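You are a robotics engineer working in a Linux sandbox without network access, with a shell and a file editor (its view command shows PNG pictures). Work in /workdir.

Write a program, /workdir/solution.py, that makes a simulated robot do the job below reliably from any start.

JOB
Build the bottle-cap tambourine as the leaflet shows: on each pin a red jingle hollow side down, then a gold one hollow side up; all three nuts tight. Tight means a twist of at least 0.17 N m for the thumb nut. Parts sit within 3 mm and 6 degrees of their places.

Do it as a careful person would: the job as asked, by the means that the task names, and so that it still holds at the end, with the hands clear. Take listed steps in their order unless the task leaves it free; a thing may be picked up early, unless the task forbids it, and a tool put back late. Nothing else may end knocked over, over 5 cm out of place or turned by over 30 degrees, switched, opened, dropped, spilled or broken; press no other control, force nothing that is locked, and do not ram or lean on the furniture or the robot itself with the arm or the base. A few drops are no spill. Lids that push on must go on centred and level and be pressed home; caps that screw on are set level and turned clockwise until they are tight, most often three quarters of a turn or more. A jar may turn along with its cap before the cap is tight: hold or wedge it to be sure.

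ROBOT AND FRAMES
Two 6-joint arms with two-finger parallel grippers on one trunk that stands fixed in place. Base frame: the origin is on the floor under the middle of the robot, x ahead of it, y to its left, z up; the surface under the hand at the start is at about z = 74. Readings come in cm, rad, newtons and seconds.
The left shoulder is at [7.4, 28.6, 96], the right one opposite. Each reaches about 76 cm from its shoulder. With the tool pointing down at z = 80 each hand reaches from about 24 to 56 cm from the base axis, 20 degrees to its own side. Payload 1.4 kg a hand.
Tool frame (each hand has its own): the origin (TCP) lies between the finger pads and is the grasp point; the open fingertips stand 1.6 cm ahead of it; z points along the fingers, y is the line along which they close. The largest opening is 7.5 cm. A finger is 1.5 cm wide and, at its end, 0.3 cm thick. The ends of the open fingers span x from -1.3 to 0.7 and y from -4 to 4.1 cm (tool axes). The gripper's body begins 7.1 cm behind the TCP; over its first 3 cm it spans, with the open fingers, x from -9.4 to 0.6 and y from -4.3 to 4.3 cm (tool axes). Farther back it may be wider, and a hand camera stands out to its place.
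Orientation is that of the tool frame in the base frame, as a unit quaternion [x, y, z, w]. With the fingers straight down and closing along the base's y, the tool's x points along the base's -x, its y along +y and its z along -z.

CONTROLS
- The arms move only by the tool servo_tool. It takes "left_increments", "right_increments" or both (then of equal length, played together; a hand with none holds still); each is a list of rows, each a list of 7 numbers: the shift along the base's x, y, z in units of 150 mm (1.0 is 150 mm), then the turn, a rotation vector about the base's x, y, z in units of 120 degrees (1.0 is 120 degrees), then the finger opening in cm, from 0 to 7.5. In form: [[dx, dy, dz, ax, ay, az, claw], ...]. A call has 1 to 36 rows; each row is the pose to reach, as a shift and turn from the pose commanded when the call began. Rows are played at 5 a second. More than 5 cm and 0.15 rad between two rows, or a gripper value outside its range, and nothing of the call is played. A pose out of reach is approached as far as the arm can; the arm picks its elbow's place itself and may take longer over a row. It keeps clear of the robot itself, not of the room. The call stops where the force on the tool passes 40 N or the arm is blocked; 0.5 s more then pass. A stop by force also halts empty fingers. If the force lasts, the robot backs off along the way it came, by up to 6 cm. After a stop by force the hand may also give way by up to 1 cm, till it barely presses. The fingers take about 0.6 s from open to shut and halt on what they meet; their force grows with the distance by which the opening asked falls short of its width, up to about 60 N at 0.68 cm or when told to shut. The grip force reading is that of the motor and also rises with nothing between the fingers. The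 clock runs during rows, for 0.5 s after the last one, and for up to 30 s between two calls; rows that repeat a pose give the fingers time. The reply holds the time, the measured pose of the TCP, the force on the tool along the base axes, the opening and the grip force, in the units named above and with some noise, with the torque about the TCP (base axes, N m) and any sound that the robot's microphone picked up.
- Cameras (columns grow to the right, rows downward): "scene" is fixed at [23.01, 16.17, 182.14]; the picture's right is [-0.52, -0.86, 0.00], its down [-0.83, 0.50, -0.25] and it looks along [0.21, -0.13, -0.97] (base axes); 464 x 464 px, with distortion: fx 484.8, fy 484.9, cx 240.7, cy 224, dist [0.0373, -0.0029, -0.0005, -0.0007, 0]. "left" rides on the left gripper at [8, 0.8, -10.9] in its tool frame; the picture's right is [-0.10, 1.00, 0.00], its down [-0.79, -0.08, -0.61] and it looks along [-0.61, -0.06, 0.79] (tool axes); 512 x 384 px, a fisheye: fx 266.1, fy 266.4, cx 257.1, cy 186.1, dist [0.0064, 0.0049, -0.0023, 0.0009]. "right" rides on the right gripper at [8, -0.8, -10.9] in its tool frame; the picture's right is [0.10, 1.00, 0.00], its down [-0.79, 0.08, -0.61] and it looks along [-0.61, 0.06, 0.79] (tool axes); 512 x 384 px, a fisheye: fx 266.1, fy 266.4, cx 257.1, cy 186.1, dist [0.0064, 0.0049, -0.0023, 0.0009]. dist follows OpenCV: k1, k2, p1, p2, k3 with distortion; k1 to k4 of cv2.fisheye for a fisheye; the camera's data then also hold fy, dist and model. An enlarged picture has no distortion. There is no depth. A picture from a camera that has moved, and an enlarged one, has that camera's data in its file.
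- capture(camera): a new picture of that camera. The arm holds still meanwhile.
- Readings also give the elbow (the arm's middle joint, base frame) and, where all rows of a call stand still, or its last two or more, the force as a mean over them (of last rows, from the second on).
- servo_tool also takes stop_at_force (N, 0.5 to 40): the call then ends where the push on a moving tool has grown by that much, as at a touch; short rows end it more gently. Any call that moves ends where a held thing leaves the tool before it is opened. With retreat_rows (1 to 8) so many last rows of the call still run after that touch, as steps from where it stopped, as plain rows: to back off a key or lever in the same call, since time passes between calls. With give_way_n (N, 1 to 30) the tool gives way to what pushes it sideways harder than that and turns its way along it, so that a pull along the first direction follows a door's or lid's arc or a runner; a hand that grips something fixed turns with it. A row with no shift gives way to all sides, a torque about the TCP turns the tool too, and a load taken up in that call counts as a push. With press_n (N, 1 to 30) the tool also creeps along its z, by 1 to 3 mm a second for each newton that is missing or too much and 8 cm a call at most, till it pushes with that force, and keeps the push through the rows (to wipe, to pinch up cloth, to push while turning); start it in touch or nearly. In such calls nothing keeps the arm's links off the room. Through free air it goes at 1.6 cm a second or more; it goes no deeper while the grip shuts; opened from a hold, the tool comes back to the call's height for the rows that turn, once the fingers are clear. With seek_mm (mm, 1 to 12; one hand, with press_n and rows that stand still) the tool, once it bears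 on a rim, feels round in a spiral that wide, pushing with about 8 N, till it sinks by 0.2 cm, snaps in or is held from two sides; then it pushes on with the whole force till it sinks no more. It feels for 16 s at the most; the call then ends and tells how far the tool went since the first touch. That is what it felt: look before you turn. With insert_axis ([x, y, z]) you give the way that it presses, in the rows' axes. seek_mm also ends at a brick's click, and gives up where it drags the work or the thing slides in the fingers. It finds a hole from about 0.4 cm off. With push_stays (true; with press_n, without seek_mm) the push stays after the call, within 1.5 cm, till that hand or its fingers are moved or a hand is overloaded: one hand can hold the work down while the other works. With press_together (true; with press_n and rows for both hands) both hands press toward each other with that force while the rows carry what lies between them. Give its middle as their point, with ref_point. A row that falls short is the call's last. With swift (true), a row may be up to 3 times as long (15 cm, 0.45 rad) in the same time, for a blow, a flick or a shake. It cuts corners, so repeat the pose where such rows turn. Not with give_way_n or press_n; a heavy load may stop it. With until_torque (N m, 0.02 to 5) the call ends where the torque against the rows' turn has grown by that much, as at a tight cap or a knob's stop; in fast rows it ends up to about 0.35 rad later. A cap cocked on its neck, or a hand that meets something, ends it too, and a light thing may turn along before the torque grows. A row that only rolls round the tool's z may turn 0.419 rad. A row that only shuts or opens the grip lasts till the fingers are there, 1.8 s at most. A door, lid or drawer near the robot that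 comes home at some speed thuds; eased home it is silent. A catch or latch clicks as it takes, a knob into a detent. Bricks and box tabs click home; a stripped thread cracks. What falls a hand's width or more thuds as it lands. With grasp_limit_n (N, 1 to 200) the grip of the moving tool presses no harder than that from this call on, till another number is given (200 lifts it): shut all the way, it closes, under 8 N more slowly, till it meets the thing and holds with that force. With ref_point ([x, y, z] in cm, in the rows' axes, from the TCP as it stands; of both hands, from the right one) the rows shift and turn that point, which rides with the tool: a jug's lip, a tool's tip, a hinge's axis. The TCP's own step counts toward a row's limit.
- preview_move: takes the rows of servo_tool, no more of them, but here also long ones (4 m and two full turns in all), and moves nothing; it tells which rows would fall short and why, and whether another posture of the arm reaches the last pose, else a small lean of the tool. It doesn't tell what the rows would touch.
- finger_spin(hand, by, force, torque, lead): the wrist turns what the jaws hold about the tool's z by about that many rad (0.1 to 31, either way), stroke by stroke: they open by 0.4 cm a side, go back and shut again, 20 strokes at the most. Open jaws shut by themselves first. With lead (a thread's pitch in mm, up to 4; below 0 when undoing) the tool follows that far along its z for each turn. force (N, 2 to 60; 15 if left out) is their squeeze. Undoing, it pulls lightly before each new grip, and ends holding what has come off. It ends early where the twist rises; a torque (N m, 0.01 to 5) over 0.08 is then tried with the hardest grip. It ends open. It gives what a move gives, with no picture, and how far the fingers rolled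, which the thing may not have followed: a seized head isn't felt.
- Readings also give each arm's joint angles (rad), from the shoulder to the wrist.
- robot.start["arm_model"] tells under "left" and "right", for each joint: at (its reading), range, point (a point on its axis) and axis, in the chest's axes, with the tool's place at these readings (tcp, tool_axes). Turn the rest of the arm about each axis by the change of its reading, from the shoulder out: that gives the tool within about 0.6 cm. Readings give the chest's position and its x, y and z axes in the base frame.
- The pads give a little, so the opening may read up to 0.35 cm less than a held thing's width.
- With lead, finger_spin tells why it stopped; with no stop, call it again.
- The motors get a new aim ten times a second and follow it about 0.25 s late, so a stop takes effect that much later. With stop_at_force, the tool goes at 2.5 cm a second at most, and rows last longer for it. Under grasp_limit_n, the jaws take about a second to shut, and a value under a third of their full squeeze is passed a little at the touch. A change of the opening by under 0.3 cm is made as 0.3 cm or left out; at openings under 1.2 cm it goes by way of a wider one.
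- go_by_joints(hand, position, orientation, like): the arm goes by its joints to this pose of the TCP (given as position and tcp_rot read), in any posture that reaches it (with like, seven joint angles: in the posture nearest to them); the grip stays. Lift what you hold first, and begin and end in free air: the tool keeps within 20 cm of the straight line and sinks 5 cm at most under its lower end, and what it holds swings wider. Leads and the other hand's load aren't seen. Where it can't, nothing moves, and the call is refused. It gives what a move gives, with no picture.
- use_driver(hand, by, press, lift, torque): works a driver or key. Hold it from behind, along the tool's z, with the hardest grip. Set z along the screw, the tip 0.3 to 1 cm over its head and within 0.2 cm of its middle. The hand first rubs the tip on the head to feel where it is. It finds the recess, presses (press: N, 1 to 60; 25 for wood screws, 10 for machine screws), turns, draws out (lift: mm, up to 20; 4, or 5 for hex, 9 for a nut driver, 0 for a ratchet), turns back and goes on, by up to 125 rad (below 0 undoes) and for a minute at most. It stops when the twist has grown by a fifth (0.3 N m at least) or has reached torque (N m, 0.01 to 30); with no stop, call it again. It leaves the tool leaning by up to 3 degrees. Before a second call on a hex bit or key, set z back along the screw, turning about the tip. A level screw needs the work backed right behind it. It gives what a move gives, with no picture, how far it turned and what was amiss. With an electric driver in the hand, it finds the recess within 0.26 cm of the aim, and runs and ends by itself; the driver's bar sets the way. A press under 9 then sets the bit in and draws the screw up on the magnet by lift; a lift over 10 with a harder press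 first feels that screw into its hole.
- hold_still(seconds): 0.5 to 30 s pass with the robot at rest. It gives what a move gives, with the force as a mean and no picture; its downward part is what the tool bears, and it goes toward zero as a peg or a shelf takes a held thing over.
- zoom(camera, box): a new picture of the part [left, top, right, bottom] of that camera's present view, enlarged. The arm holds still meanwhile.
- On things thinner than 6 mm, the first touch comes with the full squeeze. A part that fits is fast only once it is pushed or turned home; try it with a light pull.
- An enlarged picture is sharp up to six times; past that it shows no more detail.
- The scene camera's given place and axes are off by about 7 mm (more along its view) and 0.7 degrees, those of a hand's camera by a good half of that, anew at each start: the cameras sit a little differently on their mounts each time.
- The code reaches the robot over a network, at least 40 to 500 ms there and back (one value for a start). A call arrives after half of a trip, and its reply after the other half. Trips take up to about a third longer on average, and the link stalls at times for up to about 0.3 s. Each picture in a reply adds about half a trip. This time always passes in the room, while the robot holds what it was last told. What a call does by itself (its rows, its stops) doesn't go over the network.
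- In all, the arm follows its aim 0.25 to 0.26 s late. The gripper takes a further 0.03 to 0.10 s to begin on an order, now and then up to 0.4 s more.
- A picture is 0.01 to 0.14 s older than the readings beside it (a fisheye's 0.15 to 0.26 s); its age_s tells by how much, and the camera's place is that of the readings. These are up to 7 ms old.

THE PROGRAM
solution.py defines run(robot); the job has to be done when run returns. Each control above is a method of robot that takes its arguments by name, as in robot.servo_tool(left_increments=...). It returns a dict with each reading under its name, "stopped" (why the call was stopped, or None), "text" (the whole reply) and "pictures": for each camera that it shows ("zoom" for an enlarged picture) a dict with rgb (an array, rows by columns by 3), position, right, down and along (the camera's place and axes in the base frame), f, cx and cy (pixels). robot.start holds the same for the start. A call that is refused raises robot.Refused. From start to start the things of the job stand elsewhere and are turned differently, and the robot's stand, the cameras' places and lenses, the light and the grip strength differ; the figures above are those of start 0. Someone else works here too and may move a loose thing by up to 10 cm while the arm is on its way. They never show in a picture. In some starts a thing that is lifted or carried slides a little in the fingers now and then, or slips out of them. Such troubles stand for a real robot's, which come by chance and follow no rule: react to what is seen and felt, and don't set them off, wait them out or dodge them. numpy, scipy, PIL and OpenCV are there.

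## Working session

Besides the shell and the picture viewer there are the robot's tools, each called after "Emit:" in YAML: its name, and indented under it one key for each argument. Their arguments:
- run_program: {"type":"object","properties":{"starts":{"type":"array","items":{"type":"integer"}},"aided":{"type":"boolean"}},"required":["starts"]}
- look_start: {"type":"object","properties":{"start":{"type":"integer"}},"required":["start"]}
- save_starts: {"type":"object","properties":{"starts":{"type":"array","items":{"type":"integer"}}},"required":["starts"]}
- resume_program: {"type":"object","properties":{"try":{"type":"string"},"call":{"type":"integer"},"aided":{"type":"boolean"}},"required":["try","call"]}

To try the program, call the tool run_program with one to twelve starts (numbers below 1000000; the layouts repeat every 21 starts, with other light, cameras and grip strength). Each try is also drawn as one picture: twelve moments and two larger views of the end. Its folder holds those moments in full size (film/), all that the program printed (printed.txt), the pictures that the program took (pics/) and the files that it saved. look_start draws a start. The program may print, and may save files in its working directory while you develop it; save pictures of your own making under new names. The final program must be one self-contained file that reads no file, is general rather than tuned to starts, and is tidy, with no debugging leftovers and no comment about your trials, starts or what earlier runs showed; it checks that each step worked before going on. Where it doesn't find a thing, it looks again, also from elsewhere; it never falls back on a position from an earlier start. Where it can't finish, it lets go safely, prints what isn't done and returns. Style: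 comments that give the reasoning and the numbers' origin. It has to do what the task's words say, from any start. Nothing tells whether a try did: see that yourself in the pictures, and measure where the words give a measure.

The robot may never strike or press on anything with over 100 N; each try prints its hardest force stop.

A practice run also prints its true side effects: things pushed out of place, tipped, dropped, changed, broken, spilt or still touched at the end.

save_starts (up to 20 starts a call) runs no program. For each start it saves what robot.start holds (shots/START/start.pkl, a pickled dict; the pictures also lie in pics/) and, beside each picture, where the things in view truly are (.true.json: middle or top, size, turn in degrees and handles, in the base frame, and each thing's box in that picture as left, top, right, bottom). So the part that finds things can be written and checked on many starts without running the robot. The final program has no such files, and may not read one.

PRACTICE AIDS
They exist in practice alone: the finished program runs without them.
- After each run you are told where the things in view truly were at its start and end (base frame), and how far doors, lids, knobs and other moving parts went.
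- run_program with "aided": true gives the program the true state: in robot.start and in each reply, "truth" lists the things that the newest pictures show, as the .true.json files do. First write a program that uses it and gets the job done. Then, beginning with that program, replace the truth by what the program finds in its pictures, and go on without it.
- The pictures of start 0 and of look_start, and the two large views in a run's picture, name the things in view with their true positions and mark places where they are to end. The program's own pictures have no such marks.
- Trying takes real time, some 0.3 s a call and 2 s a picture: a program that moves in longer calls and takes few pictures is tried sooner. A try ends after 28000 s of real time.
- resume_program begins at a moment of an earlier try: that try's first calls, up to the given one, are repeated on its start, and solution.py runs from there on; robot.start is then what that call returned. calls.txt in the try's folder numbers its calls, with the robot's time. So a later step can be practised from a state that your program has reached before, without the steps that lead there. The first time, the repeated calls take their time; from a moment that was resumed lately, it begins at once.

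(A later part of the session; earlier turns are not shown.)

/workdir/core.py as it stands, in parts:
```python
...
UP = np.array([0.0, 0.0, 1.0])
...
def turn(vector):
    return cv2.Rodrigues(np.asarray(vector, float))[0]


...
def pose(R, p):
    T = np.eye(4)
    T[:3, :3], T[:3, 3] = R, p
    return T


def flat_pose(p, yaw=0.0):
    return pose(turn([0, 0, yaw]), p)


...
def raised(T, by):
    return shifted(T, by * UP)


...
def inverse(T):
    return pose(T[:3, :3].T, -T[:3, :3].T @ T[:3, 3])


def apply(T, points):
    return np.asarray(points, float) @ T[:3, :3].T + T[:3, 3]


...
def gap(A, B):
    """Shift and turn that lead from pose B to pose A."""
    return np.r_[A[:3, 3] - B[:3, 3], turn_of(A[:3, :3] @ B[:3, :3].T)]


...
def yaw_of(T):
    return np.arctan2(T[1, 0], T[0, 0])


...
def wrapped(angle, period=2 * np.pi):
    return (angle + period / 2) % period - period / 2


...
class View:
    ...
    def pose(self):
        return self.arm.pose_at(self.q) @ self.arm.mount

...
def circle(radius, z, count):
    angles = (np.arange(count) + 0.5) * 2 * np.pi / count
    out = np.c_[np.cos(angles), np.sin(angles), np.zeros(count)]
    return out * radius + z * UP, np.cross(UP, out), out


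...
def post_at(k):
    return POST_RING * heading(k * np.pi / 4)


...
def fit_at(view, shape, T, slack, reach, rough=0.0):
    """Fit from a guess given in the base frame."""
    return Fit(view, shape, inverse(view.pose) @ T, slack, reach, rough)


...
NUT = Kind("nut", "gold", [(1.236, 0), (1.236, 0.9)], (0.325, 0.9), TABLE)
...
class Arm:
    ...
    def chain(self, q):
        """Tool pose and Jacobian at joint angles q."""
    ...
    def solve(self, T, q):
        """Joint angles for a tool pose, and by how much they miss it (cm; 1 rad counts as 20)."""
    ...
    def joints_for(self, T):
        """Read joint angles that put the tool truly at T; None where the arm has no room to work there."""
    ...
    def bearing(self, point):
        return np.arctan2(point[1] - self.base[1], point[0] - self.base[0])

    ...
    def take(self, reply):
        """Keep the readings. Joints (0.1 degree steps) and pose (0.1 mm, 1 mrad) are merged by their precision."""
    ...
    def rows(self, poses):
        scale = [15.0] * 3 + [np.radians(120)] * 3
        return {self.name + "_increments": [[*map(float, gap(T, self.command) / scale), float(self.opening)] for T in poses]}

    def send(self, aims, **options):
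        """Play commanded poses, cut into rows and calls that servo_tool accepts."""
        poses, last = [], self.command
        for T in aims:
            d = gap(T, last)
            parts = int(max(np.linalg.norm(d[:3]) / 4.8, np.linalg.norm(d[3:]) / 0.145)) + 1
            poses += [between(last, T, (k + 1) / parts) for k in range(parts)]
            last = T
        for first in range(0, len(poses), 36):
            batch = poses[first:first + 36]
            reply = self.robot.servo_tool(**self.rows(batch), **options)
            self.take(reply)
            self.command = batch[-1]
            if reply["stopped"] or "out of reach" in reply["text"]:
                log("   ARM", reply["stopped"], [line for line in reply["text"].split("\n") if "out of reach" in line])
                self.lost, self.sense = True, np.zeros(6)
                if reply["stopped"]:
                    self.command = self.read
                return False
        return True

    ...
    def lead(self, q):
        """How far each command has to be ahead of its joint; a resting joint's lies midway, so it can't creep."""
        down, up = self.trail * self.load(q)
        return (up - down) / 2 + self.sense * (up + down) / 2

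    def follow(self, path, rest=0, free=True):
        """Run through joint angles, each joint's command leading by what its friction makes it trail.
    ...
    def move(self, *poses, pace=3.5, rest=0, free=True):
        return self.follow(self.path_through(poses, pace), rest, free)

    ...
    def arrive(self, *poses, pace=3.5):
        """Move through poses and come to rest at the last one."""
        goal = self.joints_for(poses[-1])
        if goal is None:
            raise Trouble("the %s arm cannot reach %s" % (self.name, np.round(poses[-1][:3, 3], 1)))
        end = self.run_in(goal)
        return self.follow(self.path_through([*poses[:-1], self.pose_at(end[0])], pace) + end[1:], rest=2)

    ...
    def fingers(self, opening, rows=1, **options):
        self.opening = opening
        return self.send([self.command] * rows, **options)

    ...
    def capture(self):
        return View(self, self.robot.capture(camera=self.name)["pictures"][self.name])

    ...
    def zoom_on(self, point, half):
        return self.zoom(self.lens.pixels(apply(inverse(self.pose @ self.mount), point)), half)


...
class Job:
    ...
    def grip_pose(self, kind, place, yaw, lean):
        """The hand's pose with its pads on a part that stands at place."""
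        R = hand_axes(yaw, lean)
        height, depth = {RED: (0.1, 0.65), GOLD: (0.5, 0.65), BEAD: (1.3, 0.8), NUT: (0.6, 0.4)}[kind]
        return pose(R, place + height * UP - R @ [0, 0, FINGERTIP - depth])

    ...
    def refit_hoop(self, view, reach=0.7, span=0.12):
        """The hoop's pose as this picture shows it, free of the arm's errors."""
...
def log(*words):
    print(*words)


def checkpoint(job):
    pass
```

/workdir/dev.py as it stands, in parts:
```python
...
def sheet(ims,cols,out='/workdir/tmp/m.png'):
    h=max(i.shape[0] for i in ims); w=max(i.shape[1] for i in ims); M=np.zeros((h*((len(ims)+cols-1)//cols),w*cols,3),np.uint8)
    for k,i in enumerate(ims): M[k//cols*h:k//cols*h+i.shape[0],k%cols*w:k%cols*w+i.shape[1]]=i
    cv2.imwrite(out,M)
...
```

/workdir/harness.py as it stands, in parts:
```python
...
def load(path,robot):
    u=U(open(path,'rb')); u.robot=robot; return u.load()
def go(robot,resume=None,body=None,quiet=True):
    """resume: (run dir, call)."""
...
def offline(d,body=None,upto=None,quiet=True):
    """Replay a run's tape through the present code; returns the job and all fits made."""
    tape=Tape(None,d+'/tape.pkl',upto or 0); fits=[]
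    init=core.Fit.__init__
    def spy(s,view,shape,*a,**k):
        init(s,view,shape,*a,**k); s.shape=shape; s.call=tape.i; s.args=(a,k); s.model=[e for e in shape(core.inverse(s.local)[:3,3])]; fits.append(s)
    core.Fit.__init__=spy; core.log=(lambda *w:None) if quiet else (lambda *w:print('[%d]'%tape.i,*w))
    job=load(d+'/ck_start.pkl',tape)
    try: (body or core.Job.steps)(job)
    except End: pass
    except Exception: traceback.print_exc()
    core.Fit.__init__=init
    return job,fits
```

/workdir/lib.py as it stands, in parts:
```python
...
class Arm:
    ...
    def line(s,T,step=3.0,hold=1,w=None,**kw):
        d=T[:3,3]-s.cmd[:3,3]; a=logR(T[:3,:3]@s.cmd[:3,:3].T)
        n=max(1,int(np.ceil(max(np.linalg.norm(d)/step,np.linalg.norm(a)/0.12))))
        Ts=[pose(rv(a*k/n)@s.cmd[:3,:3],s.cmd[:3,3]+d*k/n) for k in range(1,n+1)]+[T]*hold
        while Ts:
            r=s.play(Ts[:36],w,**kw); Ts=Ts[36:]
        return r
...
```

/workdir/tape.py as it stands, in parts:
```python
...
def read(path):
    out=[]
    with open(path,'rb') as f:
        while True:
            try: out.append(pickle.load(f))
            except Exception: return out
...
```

```bash
cd /workdir && cat tape.py dev.py last.sh build.sh py; ls runs; tail -40 runs/019_start7/log.txt | cut -c1-200
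```

```text
"""Development only: record the calls of a try, and replay them to rebuild the program's state."""
import pickle, cv2, numpy as np, time, os
def pack(r):
    r=dict(r); ps={}
    for k,p in r.get('pictures',{}).items():
        p=dict(p); p['rgb']=cv2.imencode('.png',p['rgb'],[cv2.IMWRITE_PNG_COMPRESSION,1])[1].tobytes(); ps[k]=p
    r['pictures']=ps; return r
def unpack(r):
    r=dict(r); ps={}
    for k,p in r.get('pictures',{}).items():
        p=dict(p); p['rgb']=cv2.imdecode(np.frombuffer(p['rgb'],np.uint8),1); ps[k]=p
    r['pictures']=ps; return r
def read(path):
    out=[]
    with open(path,'rb') as f:
        while True:
            try: out.append(pickle.load(f))
            except Exception: return out
class End(BaseException): pass
class Tape:
    def __init__(s,robot,old=None,n=0,out='tape.pkl'):
        s.robot=robot; s.Refused=robot.Refused if robot else type('Refused',(Exception,),{})
        s.old=read(old) if old else None; s.n=(n or len(s.old)-1) if old else 0; s.i=0
        s.f=open(out,'wb') if robot else None
        s.start=unpack(s.old[0][2]) if old else robot.start
        s.put(('start',{},pack(s.start))); s.warned=0; s.t=0
    def put(s,e):
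        if s.f: pickle.dump(e,s.f); s.f.flush()
    def __getattr__(s,name):
        if name.startswith('_'): raise AttributeError(name)
        def call(**kw):
            s.i+=1
            if s.i<=s.n:
                e=s.old[s.i]
                if e[0]!=name: print('TAPE MISMATCH',s.i,e[0],name); raise End()
                s.put(e)
                if isinstance(e[2],str): raise s.Refused(e[2])
                r=unpack(e[2])
            else:
                if not s.robot: raise End()
                try: r=getattr(s.robot,name)(**kw)
                except s.Refused as x:
                    s.put((name,kw,str(x))); raise
                s.put((name,kw,pack(r)))
            s.t=r.get('t',s.t)
            return r
        return call
"""Development helpers."""
import sys; sys.path.insert(0,'/workdir')
from core import *
from tape import *
import glob, time, pickle
np.set_printoptions(precision=2,suppress=True,linewidth=220)
def replay(d):
    tp=read(d+'/tape.pkl')
    class Rb: start=unpack(tp[0][2])
    A={h:Arm(Rb,h) for h in ('left','right')}; views=[]
    for i,(name,kw,r) in enumerate(tp[1:]):
        if isinstance(r,str): continue
        if name in('capture','zoom'):
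            if kw['camera']=='scene': continue
            p=list(unpack(r)['pictures'].values())[0]; v=View(A[kw['camera']],p); v.box=kw.get("box"); v.pic=p; v.call=i+1; v.width=v.arm.width; v.truth=r.get('truth'); views.append(v)
        elif 'left_position' in r:
            for a in A.values(): a.take(r)
    return Rb.start,A,views
def draw(v,pts,scale=1,im=None,crop=None):
    im=(v.rgb if im is None else im).clip(0,255).astype(np.uint8)[...,::-1]; o=np.zeros(2)
    if crop is not None:
        x0,y0,x1,y1=[int(c) for c in crop]; P=600; im=cv2.copyMakeBorder(im,P,P,P,P,0)[y0+P:y1+P,x0+P:x1+P]; o=np.array([x0,y0])
    im=cv2.resize(im,None,fx=scale,fy=scale,interpolation=cv2.INTER_CUBIC if scale>=1 else cv2.INTER_AREA)
    for k,uv in enumerate(pts):
        c=[(0,255,0),(0,0,255),(255,0,0),(255,0,255),(0,255,255)][k%5]
        for u in np.asarray(uv).reshape(-1,2)-o:
            if np.all(np.isfinite(u)) and np.abs(u).max()<3000: cv2.circle(im,(int(round(((u[0]+.5)*scale-.5)*16)),int(round(((u[1]+.5)*scale-.5)*16))),12,c,-1,cv2.LINE_AA,4)
    return im
def sheet(ims,cols,out='/workdir/tmp/m.png'):
    h=max(i.shape[0] for i in ims); w=max(i.shape[1] for i in ims); M=np.zeros((h*((len(ims)+cols-1)//cols),w*cols,3),np.uint8)
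    for k,i in enumerate(ims): M[k//cols*h:k//cols*h+i.shape[0],k%cols*w:k%cols*w+i.shape[1]]=i
    cv2.imwrite(out,M)
import harness
def overlay(f,size=400,pad=1.25):
    v=f.view; uv=np.vstack([v.pixels(apply(f.local,e[0])) for e in f.model if len(e[0])]); H,W=v.rgb.shape[:2]
    lo=np.clip(uv.min(0),0,[W,H]); hi=np.clip(uv.max(0),0,[W,H]); c=(lo+hi)/2; h=min(max(hi-lo)/2*pad,W/2)
    im=draw(v,[f.found],size/(2*int(h)),crop=[int(c[0])-int(h),int(c[1])-int(h),int(c[0])+int(h),int(c[1])+int(h)])
    s=size/(2*int(h)); o=np.array([int(c[0])-int(h),int(c[1])-int(h)])
    for u in (uv-o+.5)*s-.5:
        if 0<=u[0]<im.shape[1]-1 and 0<=u[1]<im.shape[0]-1: im[int(round(u[1])),int(round(u[0]))]=(255,0,255)
    cv2.putText(im,'%d %.2f'%(f.call,f.share),(3,14),0,0.5,(255,255,255),1); return im
def show(fits,calls,cols=4,size=320): sheet([overlay(f,size) for c in calls for f in fits if f.call==c],cols)
#!/bin/bash
cd /workdir; D=$(ls -d runs/* | tail -1); cut -c1-${2:-250} $D/log.txt | tail -n ${1:-60}
#!/bin/bash
cd /workdir; cat src/*.py > core.py
#!/bin/bash
cd /workdir; PYTHONPATH=/workdir:$PYTHONPATH exec python "$@"
002_start0
003_start0
004_start0
005_start17
005_start7
005_start8
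006_start13
006_start8
007_start7
008_start14
008_start16
009_start7
010_start28
010_start7
011_start7
011_start8
012_start7
013_start7
014_start7
015_start7
016_start7
017_start7
018_start7
019_start7
[267]    [ 0.05 -0.04  0.01] 2.0 0.11 2.44 7.2 lag6 42.7
[268]    [0.02 0.   0.01] 2.0 0.12 2.44 7.4 lag6 46.6
[271]    hoop [ 0.02 -0.01  0.17] [-0.2   0.99  0.23] share 0.60 margin 1.0
[273] NUT [0.02 0.05 3.07] 0.82 [('pin', [43.0, -4.3, 76.6], -3.0), ('thu', [36.9, -9.9, 78.6], -45.0)]
[273] checkpoint
[277]    [ 0.02 -0.21 -0.1 ] 2.0 0.08 2.28 6.2 lag6 44.9
[278]    [-0.08 -0.14 -0.13] 1.7 0.1 2.28 6.5 lag6 39.7
[279]    [ 0.01 -0.05 -0.04] 1.8 0.07 2.28 6.4 lag6 39.8
[280]    [-0.01  0.03 -0.03] 1.9 0.1 2.28 5.9 lag6 43.8
[283]    hoop [-0.03  0.02  0.12] [-0.14  0.82 -0.74] share 0.60 margin 1.0
[285] NUT [0.11 0.06 3.08] 0.82 [('pin', [43.0, -4.3, 76.6], -3.0), ('thu', [36.9, -9.9, 78.6], 158.0)]
[285] checkpoint
[289]    [ 0.03 -0.16 -0.15] 2.0 0.11 2.44 7.3 lag6 45.7
[290]    [ 0.   -0.13 -0.17] 1.9 0.12 2.44 6.9 lag6 42.0
[291]    [ 0.08 -0.08 -0.1 ] 1.9 0.11 2.44 6.9 lag6 42.5
[292]    [ 0.03 -0.05 -0.11] 1.9 0.09 2.44 7.5 lag6 46.6
[295]    hoop [ 0.02 -0.03  0.15] [-0.02  0.61  1.24] share 0.60 margin 1.0
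[297] NUT [-0.1   0.05  3.06] 0.74 [('pin', [43.0, -4.3, 76.6], -3.0), ('thu', [36.8, -9.9, 78.6], 0.0)]
[297] checkpoint
[301]    [ 0.04 -0.11 -0.1 ] 2.0 0.08 2.28 12.1 lag6 45.6
[302]    [-0.01 -0.11 -0.12] 1.7 0.11 2.28 12.2 lag6 40.1
[303]    [ 0.1  -0.08 -0.03] 1.8 0.12 2.28 12.3 lag6 42.1
[304]    [ 0.07 -0.08 -0.03] 2.0 0.11 2.28 12.5 lag6 46.3
[307]    hoop [-0.02 -0.01  0.11] [ 0.01  0.46 -0.28] share 0.60 margin 1.0
[309] NUT [-0.06  0.05  3.06] 0.80 [('pin', [42.9, -4.3, 76.6], -3.0), ('thu', [36.8, -9.9, 78.5], -156.0)]
[309] checkpoint
[313]    [-0.03 -0.21 -0.17] 2.0 0.05 2.44 7.3 lag6 45.2
[314]    [-0.11 -0.13 -0.22] 1.7 0.1 2.44 7.5 lag6 41.7
[315]    [-0.01 -0.09 -0.14] 1.9 0.11 2.44 7.6 lag6 43.0
[316]    [-0.04 -0.01 -0.12] 1.9 0.09 2.44 7.6 lag6 43.7
[319]    hoop [ 0.01 -0.06  0.11] [ 0.07  0.26 -1.25] share 0.60 margin 1.0
[321] NUT [0.09 0.05 3.04] 0.75 [('pin', [42.9, -4.4, 76.6], -3.0), ('thu', [36.7, -9.9, 78.5], 45.0)]
[321] checkpoint
[325]    [-0.01 -0.19 -0.1 ] 1.8 0.1 2.28 6.3 lag6 41.1
[326]    [-0.09 -0.14 -0.11] 1.7 0.06 2.28 6.3 lag6 42.2
[327]    [ 0.   -0.08 -0.03] 2.0 0.1 2.28 5.7 lag6 44.1
[328]    [-0.03  0.01 -0.04] 2.3 0.11 2.28 6.2 lag6 49.7
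[331]    hoop [-0.02 -0.01  0.1 ] [ 0.16  0.1  -0.26] share 0.60 margin 1.0
[333] NUT [0.12 0.06 3.05] 0.77 [('pin', [42.9, -4.4, 76.6], -3.0), ('thu', [36.7, -9.9, 78.4], -111.0)]
[333] checkpoint
```

```bash
cd /workdir && cat > solution.py <<'EOF'
import sys; sys.path.insert(0,'/workdir')
import harness, core
from core import *
def body(job):
    arm,entry,held=job.last; log=core.log; L=job.left
    def look():
        H=job.refit_hoop(arm.zoom_on(apply(job.hoop,post_at(6)+2*UP),125))
        P=H@flat_pose(post_at(6)+3.2*UP)
        v=arm.zoom_on(apply(P,.45*UP),46); f=fit_at(v,NUT.edges,P,[.5,.5,.7,.01,.01,1e-3],0.6,NUT.rough)
        tr=[(t['name'][:3],t['centre'],t['yaw']) for t in job.robot.capture(camera='right').get('truth',[]) if 'pinned' in t['name'] or ('nut' in t['name'] and t['centre'][2]>76)]
        log('NUT',(inverse(H)@f.pose)[:3,3]-post_at(6),'%.2f'%f.share,tr); return f.pose[:3,3]
    b=arm.bearing(arm.pose[:3,3]); c=look()
    for n,force in enumerate((8,8,15,30)):
        G=lambda roll,dz=0: raised(job.grip_pose(NUT,c,b+roll,0),dz)
        now=wrapped(yaw_of(arm.pose)+np.pi-b)
        arm.move(*[G(r,0.3) for r in np.linspace(now,1.0,8)],pace=4); arm.arrive(G(1.0),pace=1)
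        arm.fingers(0,grasp_limit_n=force); log('FORCE',force)
        for a in np.arange(1.0,-1.0,-0.2):
            arm.follow([arm.joints_for(G(r)) for r in np.linspace(a,a-0.2,4)[1:]],free=False)
            r=arm.reply; lag=arm.solve(arm.command,arm.q)[0]-arm.q
            log('  ',gap(arm.pose,G(a-0.2))[:3],'%.1f'%np.degrees(gap(arm.pose,G(a-0.2))[5]),r['right_torque'][2],r['right_width'],r['right_grip_force'],'lag6 %.1f'%(lag[5]*1e3), r['left_force'],[l for l in r['text'].split('\n') if 'sound' in l.lower() or 'hear' in l.lower()])
            if abs(r['right_torque'][2])>0.45: break
        arm.fingers(3.9); arm.move(raised(arm.pose,0.3),pace=0.5,rest=1); c=look()
        core.checkpoint(job)
def run(robot):
    harness.go(robot,resume=('019_start7',333),body=body)
EOF
```

```text
(no output)
```

Emit:
resume_program:
  try: "019_start7"
  call: 333
  aided: true

```text
start 7: the program ran to its end; ended at 721 s after 73 calls; force stops 0; side effects: tamb upper is still touched; picture: runs/020_start7/film.png
truly, at the start (base frame, cm): pinned hoop middle [43.4, -4.0, 76.6], turned 0.0 degrees; teal hoop middle [36.8, 26.0, 75.9], turned -90.0 degrees; red jingle middle [39.0, -27.0, 76.5], turned -101.0 degrees; gold jingle middle [44.5, -28.1, 77.0], turned -101.0 degrees; red jingle middle [38.0, -32.1, 76.5], turned -78.0 degrees; gold jingle middle [43.5, -33.2, 77.0], turned -78.0 degrees; red jingle middle [37.0, -37.2, 76.5], turned -55.0 degrees; gold jingle middle [42.5, -38.3, 77.0], turned -55.0 degrees; red jingle middle [35.9, -42.3, 76.5], turned -32.0 degrees; gold jingle middle [41.4, -43.4, 77.0], turned -32.0 degrees; red jingle middle [34.9, -47.4, 76.5], turned -9.0 degrees; gold jingle middle [40.4, -48.5, 77.0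], turned -9.0 degrees; spacer bead middle [27.3, 3.1, 75.1], turned 46.0 degrees; spacer bead middle [25.3, 11.1, 75.1], turned -53.0 degrees; spacer bead middle [21.1, 8.1, 75.1], turned -74.0 degrees; thumb nut middle [28.3, -15.2, 74.4], turned -66.0 degrees
truly, at the end (base frame, cm): pinned hoop middle [42.5, -4.3, 76.6], turned -7.0 degrees; teal hoop middle [42.5, -4.4, 77.5], turned -97.0 degrees; red jingle middle [39.0, -27.0, 76.5], turned -101.0 degrees; gold jingle middle [44.5, -28.1, 77.0], turned -101.0 degrees; red jingle middle [38.0, -32.1, 76.5], turned -78.0 degrees; gold jingle middle [43.5, -33.2, 77.0], turned -78.0 degrees; red jingle middle [37.0, -37.2, 76.5], turned -55.0 degrees; gold jingle middle [42.5, -38.3, 77.0], turned -55.0 degrees; red jingle middle [35.9, -42.3, 76.5], turned -32.0 degrees; gold jingle middle [41.4, -43.4, 77.0], turned -32.0 degrees; red jingle middle [34.9, -47.4, 76.5], turned -9.0 degrees; gold jingle middle [40.4, -48.5, 77.0], turned -9.0 degrees; spacer bead middle [47.7, -10.8, 76.0], turned 50.0 degrees; spacer bead middle [43.5, 3.9, 76.0], turned -51.0 degrees; thumb nut middle [36.0, -9.4, 78.4], turned 30.0 degrees; thumb nut middle [23.9, -11.1, 74.4], turned -179.0 degrees
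```

```bash
cd /workdir && ./last.sh 70 200
```

```text
[334]    hoop [-0.01 -0.    0.09] [0.14 0.11 1.22] share 0.60 margin 1.0
[336] NUT [-0.05  0.06  3.05] 0.77 [('pin', [42.9, -4.4, 76.6], -3.0), ('thu', [36.7, -9.9, 78.4], -111.0)]
[339] FORCE 8
[340]    [ 0.04 -0.17 -0.09] 1.7 0.19 2.28 10.4 lag6 43.0 [-0.1, 0.8, 6.4] []
[341]    [-0.01 -0.17 -0.11] 1.7 0.17 2.28 10.1 lag6 41.7 [-0.2, 1.5, 5.7] []
[342]    [-0.06 -0.14 -0.12] 1.8 0.18 2.28 10.6 lag6 41.4 [-0.9, 1.3, 6.4] []
[343]    [-0.03 -0.11 -0.15] 1.8 0.15 2.28 9.8 lag6 41.9 [-0.3, 1.7, 6.5] []
[344]    [-0.03 -0.11 -0.09] 1.8 0.2 2.28 10.5 lag6 41.5 [-0.5, 0.9, 5.7] []
[345]    [-0.   -0.06 -0.05] 1.8 0.21 2.28 10.0 lag6 41.7 [0.0, 1.3, 5.6] []
[346]    [-0.01 -0.05 -0.05] 1.9 0.2 2.28 10.2 lag6 41.5 [0.5, 2.2, 6.2] []
[347]    [-0.02 -0.04 -0.03] 2.1 0.23 2.28 10.0 lag6 45.2 [0.2, 1.7, 6.4] []
[348]    [-0.01 -0.03 -0.05] 2.1 0.21 2.28 10.1 lag6 47.0 [-0.9, 1.7, 5.2] []
[349]    [-0.04 -0.02 -0.04] 2.3 0.22 2.28 11.0 lag6 49.6 [-0.9, 1.3, 5.6] []
[352]    hoop [-0.01 -0.02  0.1 ] [ 0.33 -0.03 -1.16] share 0.62 margin 1.0
[354] NUT [0.08 0.09 3.02] 0.76 [('pin', [42.9, -4.4, 76.6], -3.0), ('thu', [36.7, -9.9, 78.4], 141.0)]
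[354] checkpoint
[357] FORCE 8
[358]    [ 0.02 -0.25 -0.03] 1.2 0.11 2.41 4.6 lag6 35.8 [0.0, 1.8, 5.8] []
[359]    [-0.03 -0.1  -0.04] 0.4 0.16 2.31 5.1 lag6 22.1 [0.3, 1.6, 6.3] []
[360]    [-0.03 -0.14 -0.04] 1.8 0.17 2.41 10.6 lag6 44.3 [-1.6, 2.1, 6.1] []
[361]    [ 0.   -0.05 -0.04] 0.2 0.1 2.48 5.8 lag6 17.1 [-0.7, 0.8, 6.1] []
[362]    [ 0.06 -0.01 -0.  ] 1.1 0.09 2.41 4.5 lag6 30.6 [-0.9, 1.7, 5.9] []
[363]    [ 0.06  0.02 -0.  ] 0.7 0.19 2.31 5.0 lag6 25.2 [-0.4, 1.7, 5.1] []
[364]    [ 0.21 -0.    0.02] 1.9 0.21 2.41 11.5 lag6 44.6 [-0.4, 1.4, 6.3] []
[365]    [ 0.16 -0.01 -0.  ] 0.4 0.12 2.44 6.8 lag6 20.4 [0.1, 1.9, 5.6] []
[366]    [ 0.03 -0.    0.01] 1.2 0.06 2.41 3.9 lag6 34.7 [0.3, 2.2, 5.7] []
[367]    [ 0.05 -0.06 -0.08] 0.5 0.17 2.31 4.0 lag6 23.1 [0.4, 1.4, 5.8] []
[370]    hoop [-0.03 -0.02  0.1 ] [ 0.34  0.02 -0.27] share 0.61 margin 1.0
[372] NUT [0.11 0.09 3.  ] 0.72 [('pin', [42.9, -4.4, 76.6], -3.0), ('thu', [36.6, -9.9, 78.4], 139.0)]
[372] checkpoint
[375] FORCE 15
[376]    [ 0.01 -0.05 -0.02] 1.5 0.1 2.38 12.4 lag6 37.0 [-1.1, 2.0, 6.5] []
[377]    [ 0.   -0.06 -0.03] 1.1 0.18 2.24 13.4 lag6 29.7 [-0.7, 1.2, 5.5] []
[378]    [ 0.02 -0.06 -0.05] 2.4 0.25 2.28 13.6 lag6 50.9 [-0.1, 1.4, 5.1] []
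[379]    [-0.03 -0.04 -0.06] 2.3 0.27 2.28 13.3 lag6 49.9 [-0.1, 2.0, 5.5] []
[380]    [ 0.01 -0.04 -0.02] 2.6 0.3 2.28 13.6 lag6 52.6 [0.3, 2.6, 5.8] []
[381]    [-0.12  0.05 -0.02] 2.5 0.29 2.28 14.9 lag6 49.0 [0.3, 1.8, 6.3] []
[382]    [0.02 0.09 0.02] 2.6 0.26 2.38 19.2 lag6 53.2 [0.4, 2.1, 5.6] []
[383]    [-0.04  0.07  0.01] 0.8 0.14 2.41 18.3 lag6 24.7 [-0.4, 1.4, 6.5] []
[384]    [ 0.02  0.06 -0.01] 1.4 0.06 2.38 15.7 lag6 35.2 [-0.5, 1.4, 5.9] []
[385]    [ 0.1   0.01 -0.01] 1.8 0.23 2.28 10.8 lag6 42.8 [0.3, 1.8, 6.1] []
[388]    hoop [-0.12  0.1   0.1 ] [ 0.36 -0.04 -0.68] share 0.60 margin 1.0
[390] NUT [0.08 0.09 3.02] 0.79 [('pin', [42.8, -4.3, 76.6], -4.0), ('thu', [36.5, -9.8, 78.4], 93.0)]
[390] checkpoint
[393] FORCE 30
[394]    [-0.08 -0.16 -0.15] 1.7 0.13 2.38 26.2 lag6 40.7 [0.2, 1.7, 6.2] []
[395]    [-0.07 -0.06 -0.15] 0.8 0.17 2.24 27.3 lag6 25.4 [0.3, 1.2, 6.2] []
[396]    [-0.23  0.06 -0.15] 2.7 0.32 2.24 27.1 lag6 52.7 [-0.5, 1.6, 6.1] []
[397]    [-0.23  0.07 -0.17] 2.9 0.31 2.24 27.2 lag6 54.7 [-0.3, 0.1, 6.0] []
[398]    [-0.34  0.14 -0.09] 3.1 0.4 2.24 26.6 lag6 54.4 [-1.4, 2.0, 5.8] []
[399]    [-0.37  0.19 -0.09] 3.0 0.37 2.24 27.0 lag6 52.4 [0.1, 1.0, 5.8] []
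[400]    [-0.25  0.18 -0.08] 3.3 0.39 2.24 27.2 lag6 58.1 [-0.4, 1.0, 5.3] []
[401]    [-0.24  0.16 -0.07] 3.7 0.52 2.24 28.1 lag6 66.3 [0.2, 0.5, 5.1] []
[404]    hoop [-0.22  0.04  0.1 ] [ 0.43 -0.14  7.24] share 0.65 margin 1.0
[406] NUT [ 0.21 -0.43  2.61] 0.08 [('pin', [42.5, -4.3, 76.6], -7.0), ('thu', [36.0, -9.4, 78.4], 30.0)]
[406] checkpoint
```

```bash
cd /workdir && cat > tmp/a.py <<'EOF'
from dev import *
tp=read('runs/020_start7/tape.pkl')
print(tp[68][2]['text'])
print([k for k in tp[68][2]])
for t in tp[-1][2]['truth']:
    if 'nut' in t['name'] or 'hoop' in t['name']: print(t)
import re
S=set()
for d in sorted(glob.glob('runs/0[12]*')):
    try: tp=read(d+'/tape.pkl')
    except Exception: continue
    for n,k,r in tp[1:]:
        if isinstance(r,str): continue
        for l in r['text'].split('\n'):
            S.add(re.sub(r'[-\d\.]+','#',l)[:110])
for s in sorted(S): print(s)
EOF
./py tmp/a.py | cut -c1-400
```

```text
t: 718.3
left_position: [46.03, 2.95, 79.28]
left_tcp_rot: [-0.007, 0.925, -0.38, 0.021]
left_force: [0.2, 0.5, 5.1]
left_torque: [-0.04, 0.1, -0.05]
left_width: 0.0
left_grip_force: 39.6
left_joint angles: [0.335, 0.904, 0.0, 1.503, 0.368, 0.866, 0.489]
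left_elbow: [27.5, 22.49, 112.32]
right_position: [36.06, -8.43, 80.03]
right_tcp_rot: [-0.049, 0.998, 0.019, 0.036]
right_force: [5.6, 6.5, -0.9]
right_torque: [-0.1, 0.07, 0.52]
right_width: 2.24
right_grip_force: 28.1
right_joint angles: [0.569, 0.621, 0.0, 1.738, 0.7, 1.573, 0.469]
right_elbow: [20.61, -20.6, 117.5]
right joints allow a turn about the tool's z of: [1.571, -2.618]
chest position: [-0.01, -0.01, 96.02]
chest axes: [[1.0, 0.0, 0.0001], [0.0, 1.0, 0.0], [-0.0001, 0.0, 1.0]]
['stopped', 'text', 't', 'left_position', 'left_tcp_rot', 'left_force', 'left_torque', 'left_width', 'left_grip_force', 'left_joint angles', 'left_elbow', 'right_position', 'right_tcp_rot', 'right_force', 'right_torque', 'right_width', 'right_grip_force', 'right_joint angles', 'right_elbow', "right joints allow a turn about the tool's z of", 'chest position', 'chest axes', 'truth', 'pictures']
{'name': 'pinned hoop', 'centre': [42.5, -4.3, 76.6], 'size': [20.0, 20.0, 5.3], 'yaw': -7.0, 'tilt': 0, 'foot_top_z': [74.0, 79.3]}
{'name': 'teal hoop', 'centre': [42.5, -4.4, 77.5], 'size': [20.0, 20.0, 0.9], 'yaw': -97.0, 'tilt': 0, 'foot_top_z': [77.0, 78.1]}
{'name': 'thumb nut', 'centre': [36.0, -9.4, 78.4], 'size': [2.5, 2.5, 0.9], 'yaw': 30.0, 'tilt': 0, 'foot_top_z': [77.9, 78.8]}
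{'name': 'thumb nut', 'centre': [23.9, -11.1, 74.4], 'size': [2.5, 2.5, 0.9], 'yaw': -179.0, 'tilt': 0, 'foot_top_z': [74.0, 74.9]}
# times; it has an f, cx and cy of its own
chest axes: [[#, #, #], [#, #, #], [#, #, #]]
chest position: [#, #, #]
every row is in reach
fingers rolled: #
left hand out of reach, approached as far as the arm can: row # (row #: the arm can't take that pose from this
left hand out of reach, approached as far as the arm can: row # (row #: the arm would meet the robot's body; s
left hand would fall short: row # (row #: the arm would meet the robot's body; short by # cm and # rad; no cle
left joints allow a turn about the tool's z of: [#, #]
left_elbow: [#, #, #]
left_force: [#, #, #]
left_grip_force: #
left_joint angles: [#, #, #, #, #, #, #]
left_mean force: [#, #, #]
left_position: [#, #, #]
left_tcp_rot: [#, #, #, #]
left_torque: [#, #, #]
left_width: #
right hand would fall short: row #, # (row #: the arm would meet the other arm; short by # cm and # rad; no cl
right joints allow a turn about the tool's z of: [#, #]
right_elbow: [#, #, #]
right_force: [#, #, #]
right_grip_force: #
right_joint angles: [#, #, #, #, #, #, #]
right_mean force: [#, #, #]
right_position: [#, #, #]
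right_tcp_rot: [#, #, #, #]
right_torque: [#, #, #]
right_width: #
stopped in row # (left hand): the force on the tool passed its limit at # N (the readings are from after the s
stopped: the arm has no room for the strokes
stopped: the force on the tool changed by as much as was asked; the commanded pose is now the measured one
stopped: the jaws are shut, and hold nothing
stops so far: #, the hardest at # N
strokes: #
t: #
taken
```

View /workdir/runs/020_start7/film.png

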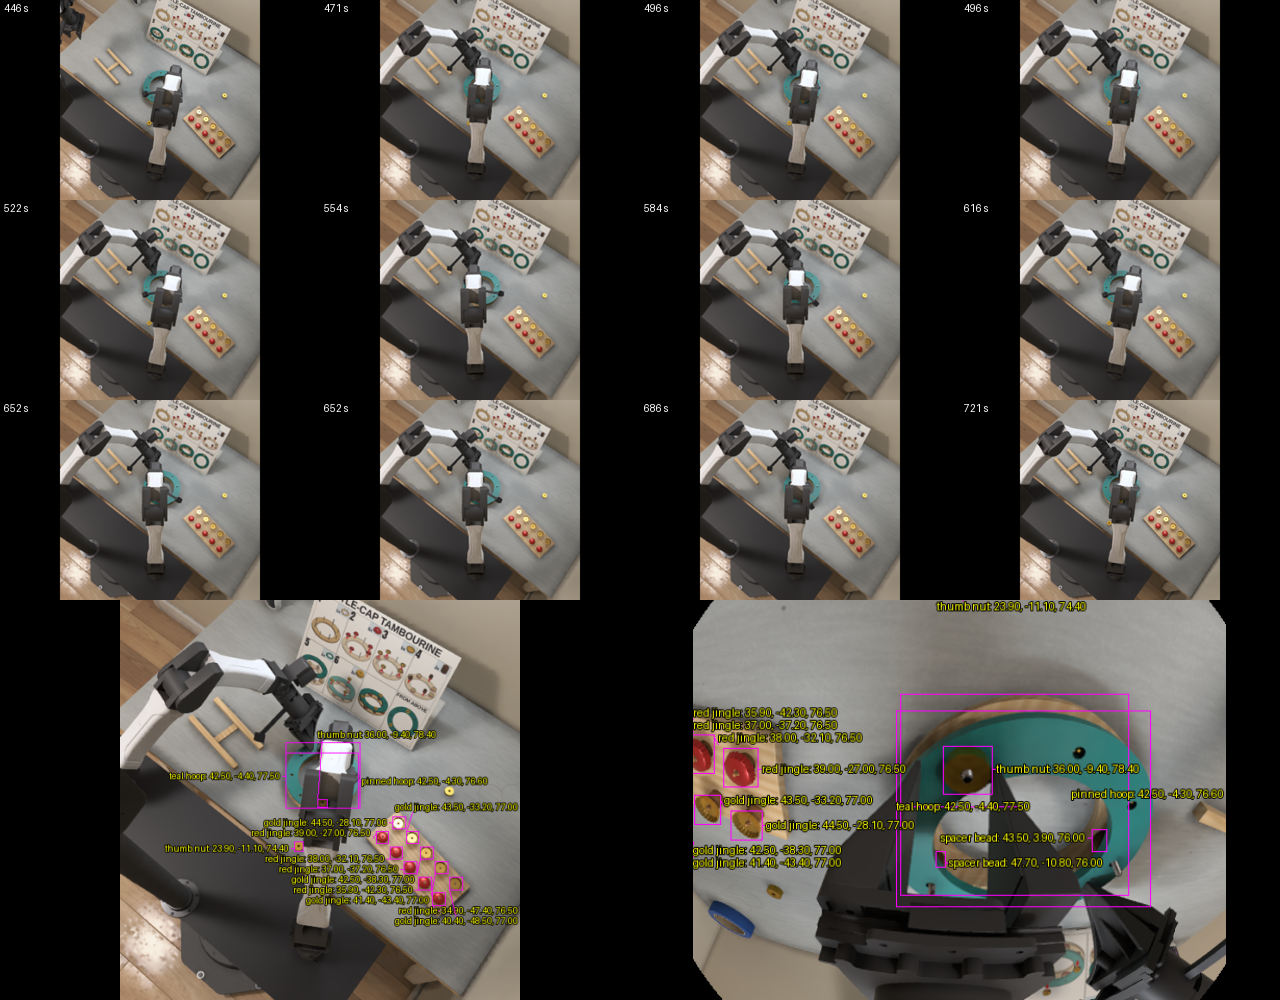

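```bash
cd /workdir && cat > solution.py <<'EOF'
import sys; sys.path.insert(0,'/workdir')
import harness, core
from core import *
def body(job):
    arm,entry,held=job.last; log=core.log; L=job.left
    def truth():
        tr=job.robot.capture(camera='right').get('truth',[])
        h=[t for t in tr if 'pinned' in t['name']][0]; n=[t for t in tr if 'nut' in t['name'] and t['centre'][2]>76][0]
        log('TRUTH hoop',h['centre'],h['yaw'],'nut',n['centre'],n['yaw']-h['yaw'])
    def look():
        H=job.refit_hoop(arm.zoom_on(apply(job.hoop,post_at(6)+2*UP),125))
        P=H@flat_pose(post_at(6)+3.1*UP)
        v=arm.zoom_on(apply(P,.45*UP),46); f=fit_at(v,NUT.edges,P,[.5,.5,.05,.01,.01,1e-3],0.6,NUT.rough)
        return f.pose[:3,3]
    b=arm.bearing(arm.pose[:3,3]); c=look(); truth()
    L.send([raised(L.command,-2.0)]); log('left',L.reply['left_force'])
    for lim in (0.1,0.15,0.2,0.3,0.4,0.55,0.75,1.0):
        G=lambda roll,dz=0: raised(job.grip_pose(NUT,c,b+roll,0),dz)
        now=wrapped(yaw_of(arm.pose)+np.pi-b)
        arm.move(*[G(r,0.3) for r in np.linspace(now,1.0,8)],pace=4); log('free back',arm.reply['right_torque'][2]); arm.arrive(G(1.0),pace=1)
        arm.fingers(0,grasp_limit_n=40); log('LIMIT',lim,arm.reply['right_torque'][2])
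        path=[arm.joints_for(G(r)) for r in np.linspace(1,-1,35)[1:]]
        arm.sense=np.zeros(6)
        t=arm.reply['t']
        ok=arm.send([arm.chain(q+arm.lead(q))[0] for q in path],until_torque=lim); r=arm.reply
        log('  ',ok,r['stopped'],'roll %.2f'%wrapped(yaw_of(arm.pose)+np.pi-b),r['right_torque'][2],r['right_width'],r['right_grip_force'],'%.1f s'%(r['t']-t),[l for l in r['text'].split('\n') if not l.startswith(('left_','right_','chest','t:','right j','left j','stopped'))])
        arm.lost=False
        arm.fingers(3.9); arm.move(raised(arm.pose,0.3),pace=0.5,rest=1); c=look(); truth()
        core.checkpoint(job)
def run(robot):
    harness.go(robot,resume=('019_start7',333),body=body)
EOF
```

```text
(no output)
```

Emit:
resume_program:
  try: "019_start7"
  call: 333
  aided: true

```text
start 7: the program ran to its end; ended at 756 s after 76 calls; force stops 0; side effects: tamb lower is still touched; picture: runs/021_start7/film.png
truly, at the start (base frame, cm): pinned hoop middle [43.4, -4.0, 76.6], turned 0.0 degrees; teal hoop middle [36.8, 26.0, 75.9], turned -90.0 degrees; red jingle middle [39.0, -27.0, 76.5], turned -101.0 degrees; gold jingle middle [44.5, -28.1, 77.0], turned -101.0 degrees; red jingle middle [38.0, -32.1, 76.5], turned -78.0 degrees; gold jingle middle [43.5, -33.2, 77.0], turned -78.0 degrees; red jingle middle [37.0, -37.2, 76.5], turned -55.0 degrees; gold jingle middle [42.5, -38.3, 77.0], turned -55.0 degrees; red jingle middle [35.9, -42.3, 76.5], turned -32.0 degrees; gold jingle middle [41.4, -43.4, 77.0], turned -32.0 degrees; red jingle middle [34.9, -47.4, 76.5], turned -9.0 degrees; gold jingle middle [40.4, -48.5, 77.0], turned -9.0 degrees; spacer bead middle [27.3, 3.1, 75.1], turned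 46.0 degrees; spacer bead middle [25.3, 11.1, 75.1], turned -53.0 degrees; spacer bead middle [21.1, 8.1, 75.1], turned -74.0 degrees; thumb nut middle [28.3, -15.2, 74.4], turned -66.0 degrees
truly, at the end (base frame, cm): pinned hoop middle [41.4, -3.0, 76.6], turned -52.0 degrees; teal hoop middle [41.3, -3.1, 77.5], turned -142.0 degrees; red jingle middle [39.0, -27.0, 76.5], turned -101.0 degrees; gold jingle middle [44.5, -28.1, 77.0], turned -101.0 degrees; red jingle middle [38.0, -32.1, 76.5], turned -78.0 degrees; gold jingle middle [43.5, -33.2, 77.0], turned -78.0 degrees; red jingle middle [37.0, -37.2, 76.5], turned -55.0 degrees; gold jingle middle [42.5, -38.3, 77.0], turned -55.0 degrees; red jingle middle [35.9, -42.3, 76.5], turned -32.0 degrees; gold jingle middle [41.4, -43.4, 77.0], turned -32.0 degrees; red jingle middle [34.9, -47.4, 76.5], turned -9.0 degrees; gold jingle middle [40.4, -48.5, 77.0], turned -9.0 degrees; spacer bead middle [40.4, -11.4, 76.0], turned 4.0 degrees; spacer bead middle [47.9, 2.0, 76.0], turned -96.0 degrees; spacer bead middle [33.2, -2.1, 76.0], turned -64.0 degrees; thumb nut middle [33.1, -2.0, 78.4], turned 79.0 degrees
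```

```bash
cd /workdir && ./last.sh 90 260 | grep -v -e "   hoop" -e checkpoint
```

```text
[336] TRUTH hoop [42.9, -4.4, 76.6] -3.0 nut [36.7, -9.9, 78.4] -108.0
[337] left [-6.6, 2.5, 10.9]
[338] free back -0.1
[340] LIMIT 0.1 0.06
[341]    True None roll -0.94 0.19 2.24 32.4 12.3 s []
[346] TRUTH hoop [42.7, -4.3, 76.6] -4.0 nut [36.5, -9.7, 78.4] 143.0
[347] free back -0.08
[349] LIMIT 0.15 0.0
[350]    ARM stopped in row 12 (right hand): the torque grew by the amount asked; the commanded pose is now the measured one []
[350]    False stopped in row 12 (right hand): the torque grew by the amount asked; the commanded pose is now the measured one roll 0.39 -0.09 2.24 30.1 4.2 s []
[355] TRUTH hoop [42.6, -4.2, 76.6] -6.0 nut [36.1, -9.4, 78.4] 131.0
[356] free back -0.02
[358] LIMIT 0.2 0.04
[359]    ARM stopped in row 7 (right hand): the torque grew by the amount asked; the commanded pose is now the measured one []
[359]    False stopped in row 7 (right hand): the torque grew by the amount asked; the commanded pose is now the measured one roll 0.77 -0.04 2.31 33.0 2.7 s []
[364] TRUTH hoop [43.0, -5.1, 76.6] -19.0 nut [35.6, -8.7, 78.4] 130.0
[365] free back -0.04
[367] LIMIT 0.3 0.01
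[368]    ARM stopped in row 5 (right hand): the torque grew by the amount asked; the commanded pose is now the measured one []
[368]    False stopped in row 5 (right hand): the torque grew by the amount asked; the commanded pose is now the measured one roll 0.81 -0.07 2.24 32.2 2.1 s []
[373] TRUTH hoop [42.7, -5.0, 76.6] -24.0 nut [35.0, -8.0, 78.4] 131.0
[374] free back -0.05
[376] LIMIT 0.4 0.01
[377]    ARM stopped in row 8 (right hand): the torque grew by the amount asked; the commanded pose is now the measured one []
[377]    False stopped in row 8 (right hand): the torque grew by the amount asked; the commanded pose is now the measured one roll 0.68 0.0 2.24 34.1 2.7 s []
[382] TRUTH hoop [42.3, -4.7, 76.6] -31.0 nut [34.2, -6.7, 78.4] 131.0
[383] free back -0.06
[385] LIMIT 0.55 -0.04
[386]    ARM stopped in row 27 (right hand): the held thing left the tool; the commanded pose is now the measured one []
[386]    False stopped in row 27 (right hand): the held thing left the tool; the commanded pose is now the measured one roll -0.51 -0.03 0.0 33.8 9.3 s []
[391] TRUTH hoop [42.6, -5.2, 76.6] -36.0 nut [34.4, -6.5, 78.4] 131.0
[392] free back -0.07
[394]    ARM stopped in row 1 (right hand): the held thing left the tool; the commanded pose is now the measured one []
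[394] LIMIT 0.75 0.02
[395]    True None roll -0.96 0.07 0.0 15.7 7.5 s []
[400] TRUTH hoop [42.5, -4.6, 76.6] -39.0 nut [34.3, -5.4, 78.4] 131.0
[401] free back -0.04
[403] LIMIT 1.0 0.0
[404]    True None roll -0.96 0.07 0.0 32.4 7.5 s []
[409] TRUTH hoop [41.4, -3.0, 76.6] -52.0 nut [33.1, -2.0, 78.4] 131.0
```

```bash
cd /workdir && cat > tmp/k.py <<'EOF'
from dev import *
import harness
X=[];Y=[]
for d in ['runs/011_start8','runs/012_start7','runs/014_start7','runs/017_start7','runs/018_start7','runs/019_start7','runs/020_start7','runs/021_start7']:
    tp=read(d+'/tape.pkl'); job=harness.load(d+'/ck_start.pkl',None)
    for i,(n,kw,r) in enumerate(tp[1:]):
        if isinstance(r,str) or 'left_position' not in r: continue
        for a in job.arms:
            a.take(r)
            if n=='servo_tool' and a.name+'_increments' in kw:
                row=np.array(kw[a.name+'_increments'][-1]); a.command=pose(turn(row[3:6]*np.radians(120))@a.command[:3,:3],a.command[:3,3]+row[:3]*15)
                if r['stopped']: a.command=a.read; continue
                lag=a.solve(a.command,a.q)[0]-a.q; J=a.chain(a.q)[1].copy(); J[:3]/=100
                tau=J.T@np.r_[r[a.name+'_force'],r[a.name+'_torque']]
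                if np.abs(lag).max()<0.15: X.append(lag); Y.append(tau)
            elif n!='servo_tool' and n!='hold_still': a.command=a.read
X=np.array(X);Y=np.array(Y); print(len(X))
import matplotlib; matplotlib.use('Agg'); import matplotlib.pyplot as plt
f,ax=plt.subplots(2,3,figsize=(13,7))
for j in range(6):
    p=np.polyfit(X[:,j],Y[:,j],1); print(j,p,np.std(Y[:,j]-np.polyval(p,X[:,j]))); ax.flat[j].plot(X[:,j],Y[:,j],'.',ms=3); ax.flat[j].grid()
plt.tight_layout(); plt.savefig('tmp/m.png',dpi=80)
EOF
./py tmp/k.py
```

```text
553Traceback (most recent call last):
  File "/workdir/tmp/k.py", line 18, in <module>
    import matplotlib; matplotlib.use('Agg'); import matplotlib.pyplot as plt
    ^^^^^^^^^^^^^^^^^
ModuleNotFoundError: No module named 'matplotlib'
```

```bash
cd /workdir && cat >> dev.py <<'EOF'
def plot(series,size=(420,300),title=''):
    W,H=size; im=np.full((H,W,3),255,np.uint8); P=np.vstack([np.c_[x,y] for x,y in series]); lo,hi=P.min(0),P.max(0); hi=hi+1e-9
    f=lambda x,y:(int(30+(x-lo[0])/(hi[0]-lo[0])*(W-40)),int(H-20-(y-lo[1])/(hi[1]-lo[1])*(H-40)))
    cv2.line(im,f(lo[0],0),f(hi[0],0),(200,200,200)); cv2.line(im,f(0,lo[1]),f(0,hi[1]),(200,200,200))
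    for k,(x,y) in enumerate(series):
        for a,b in zip(x,y): cv2.circle(im,f(a,b),1,[(200,0,0),(0,0,220),(0,150,0),(200,0,200),(0,160,200)][k%5],-1)
    cv2.putText(im,'%s x %.3g..%.3g y %.3g..%.3g'%(title,lo[0],hi[0],lo[1],hi[1]),(3,13),0,0.42,(0,0,0),1); return im
EOF
sed -i '/^import matplotlib/,$d' tmp/k.py && cat >> tmp/k.py <<'EOF'
for j in range(6):
    p=np.polyfit(X[:,j],Y[:,j],1); print(j,p,np.std(Y[:,j]-np.polyval(p,X[:,j])))
sheet([plot([(X[:,j],Y[:,j])],title='j%d'%(j+1)) for j in range(6)],3)
EOF
./py tmp/k.py
```

```text
553
0 [-29.97   0.02] 0.23131706143013653
1 [12.11  0.16] 0.684864157926948
2 [-132.74    0.03] 0.865168599651741
3 [54.29  0.12] 0.9100980375734796
4 [-11.43  -0.02] 0.11610890283139415
5 [1.52 0.  ] 0.09282907696534096
```

View /workdir/tmp/m.png

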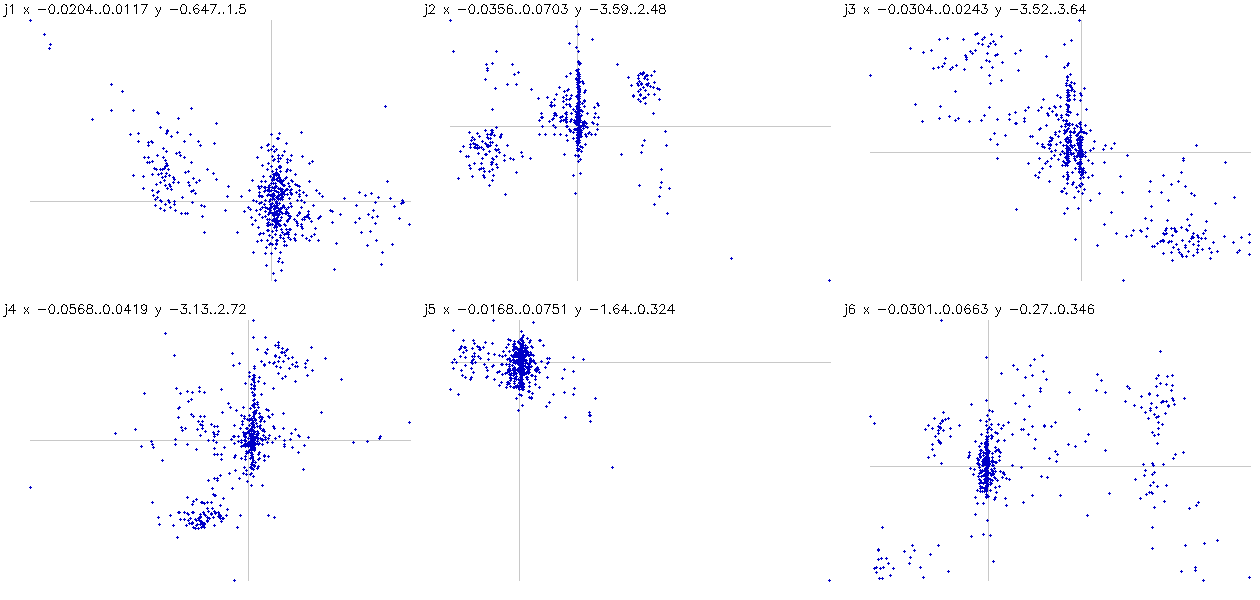

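```bash
cd /workdir && sed -i "s/^    L.send(\[raised(L.command,-2.0)\]).*$/    log('j6 axis in tool',apply(inverse(arm.tool0),arm.points[5]))/; s/for lim in (0.1,0.15,0.2,0.3,0.4,0.55,0.75,1.0)/for lim in (0.1,0.15,0.2,0.25,0.3,0.4,0.5)/; s/log('  ',ok,r\['stopped'\],/log('  ',ok,r['right_force'],r['left_force'],/" solution.py && grep -n "j6 axis" solution.py
```

```text
16:    log('j6 axis in tool',apply(inverse(arm.tool0),arm.points[5]))
```

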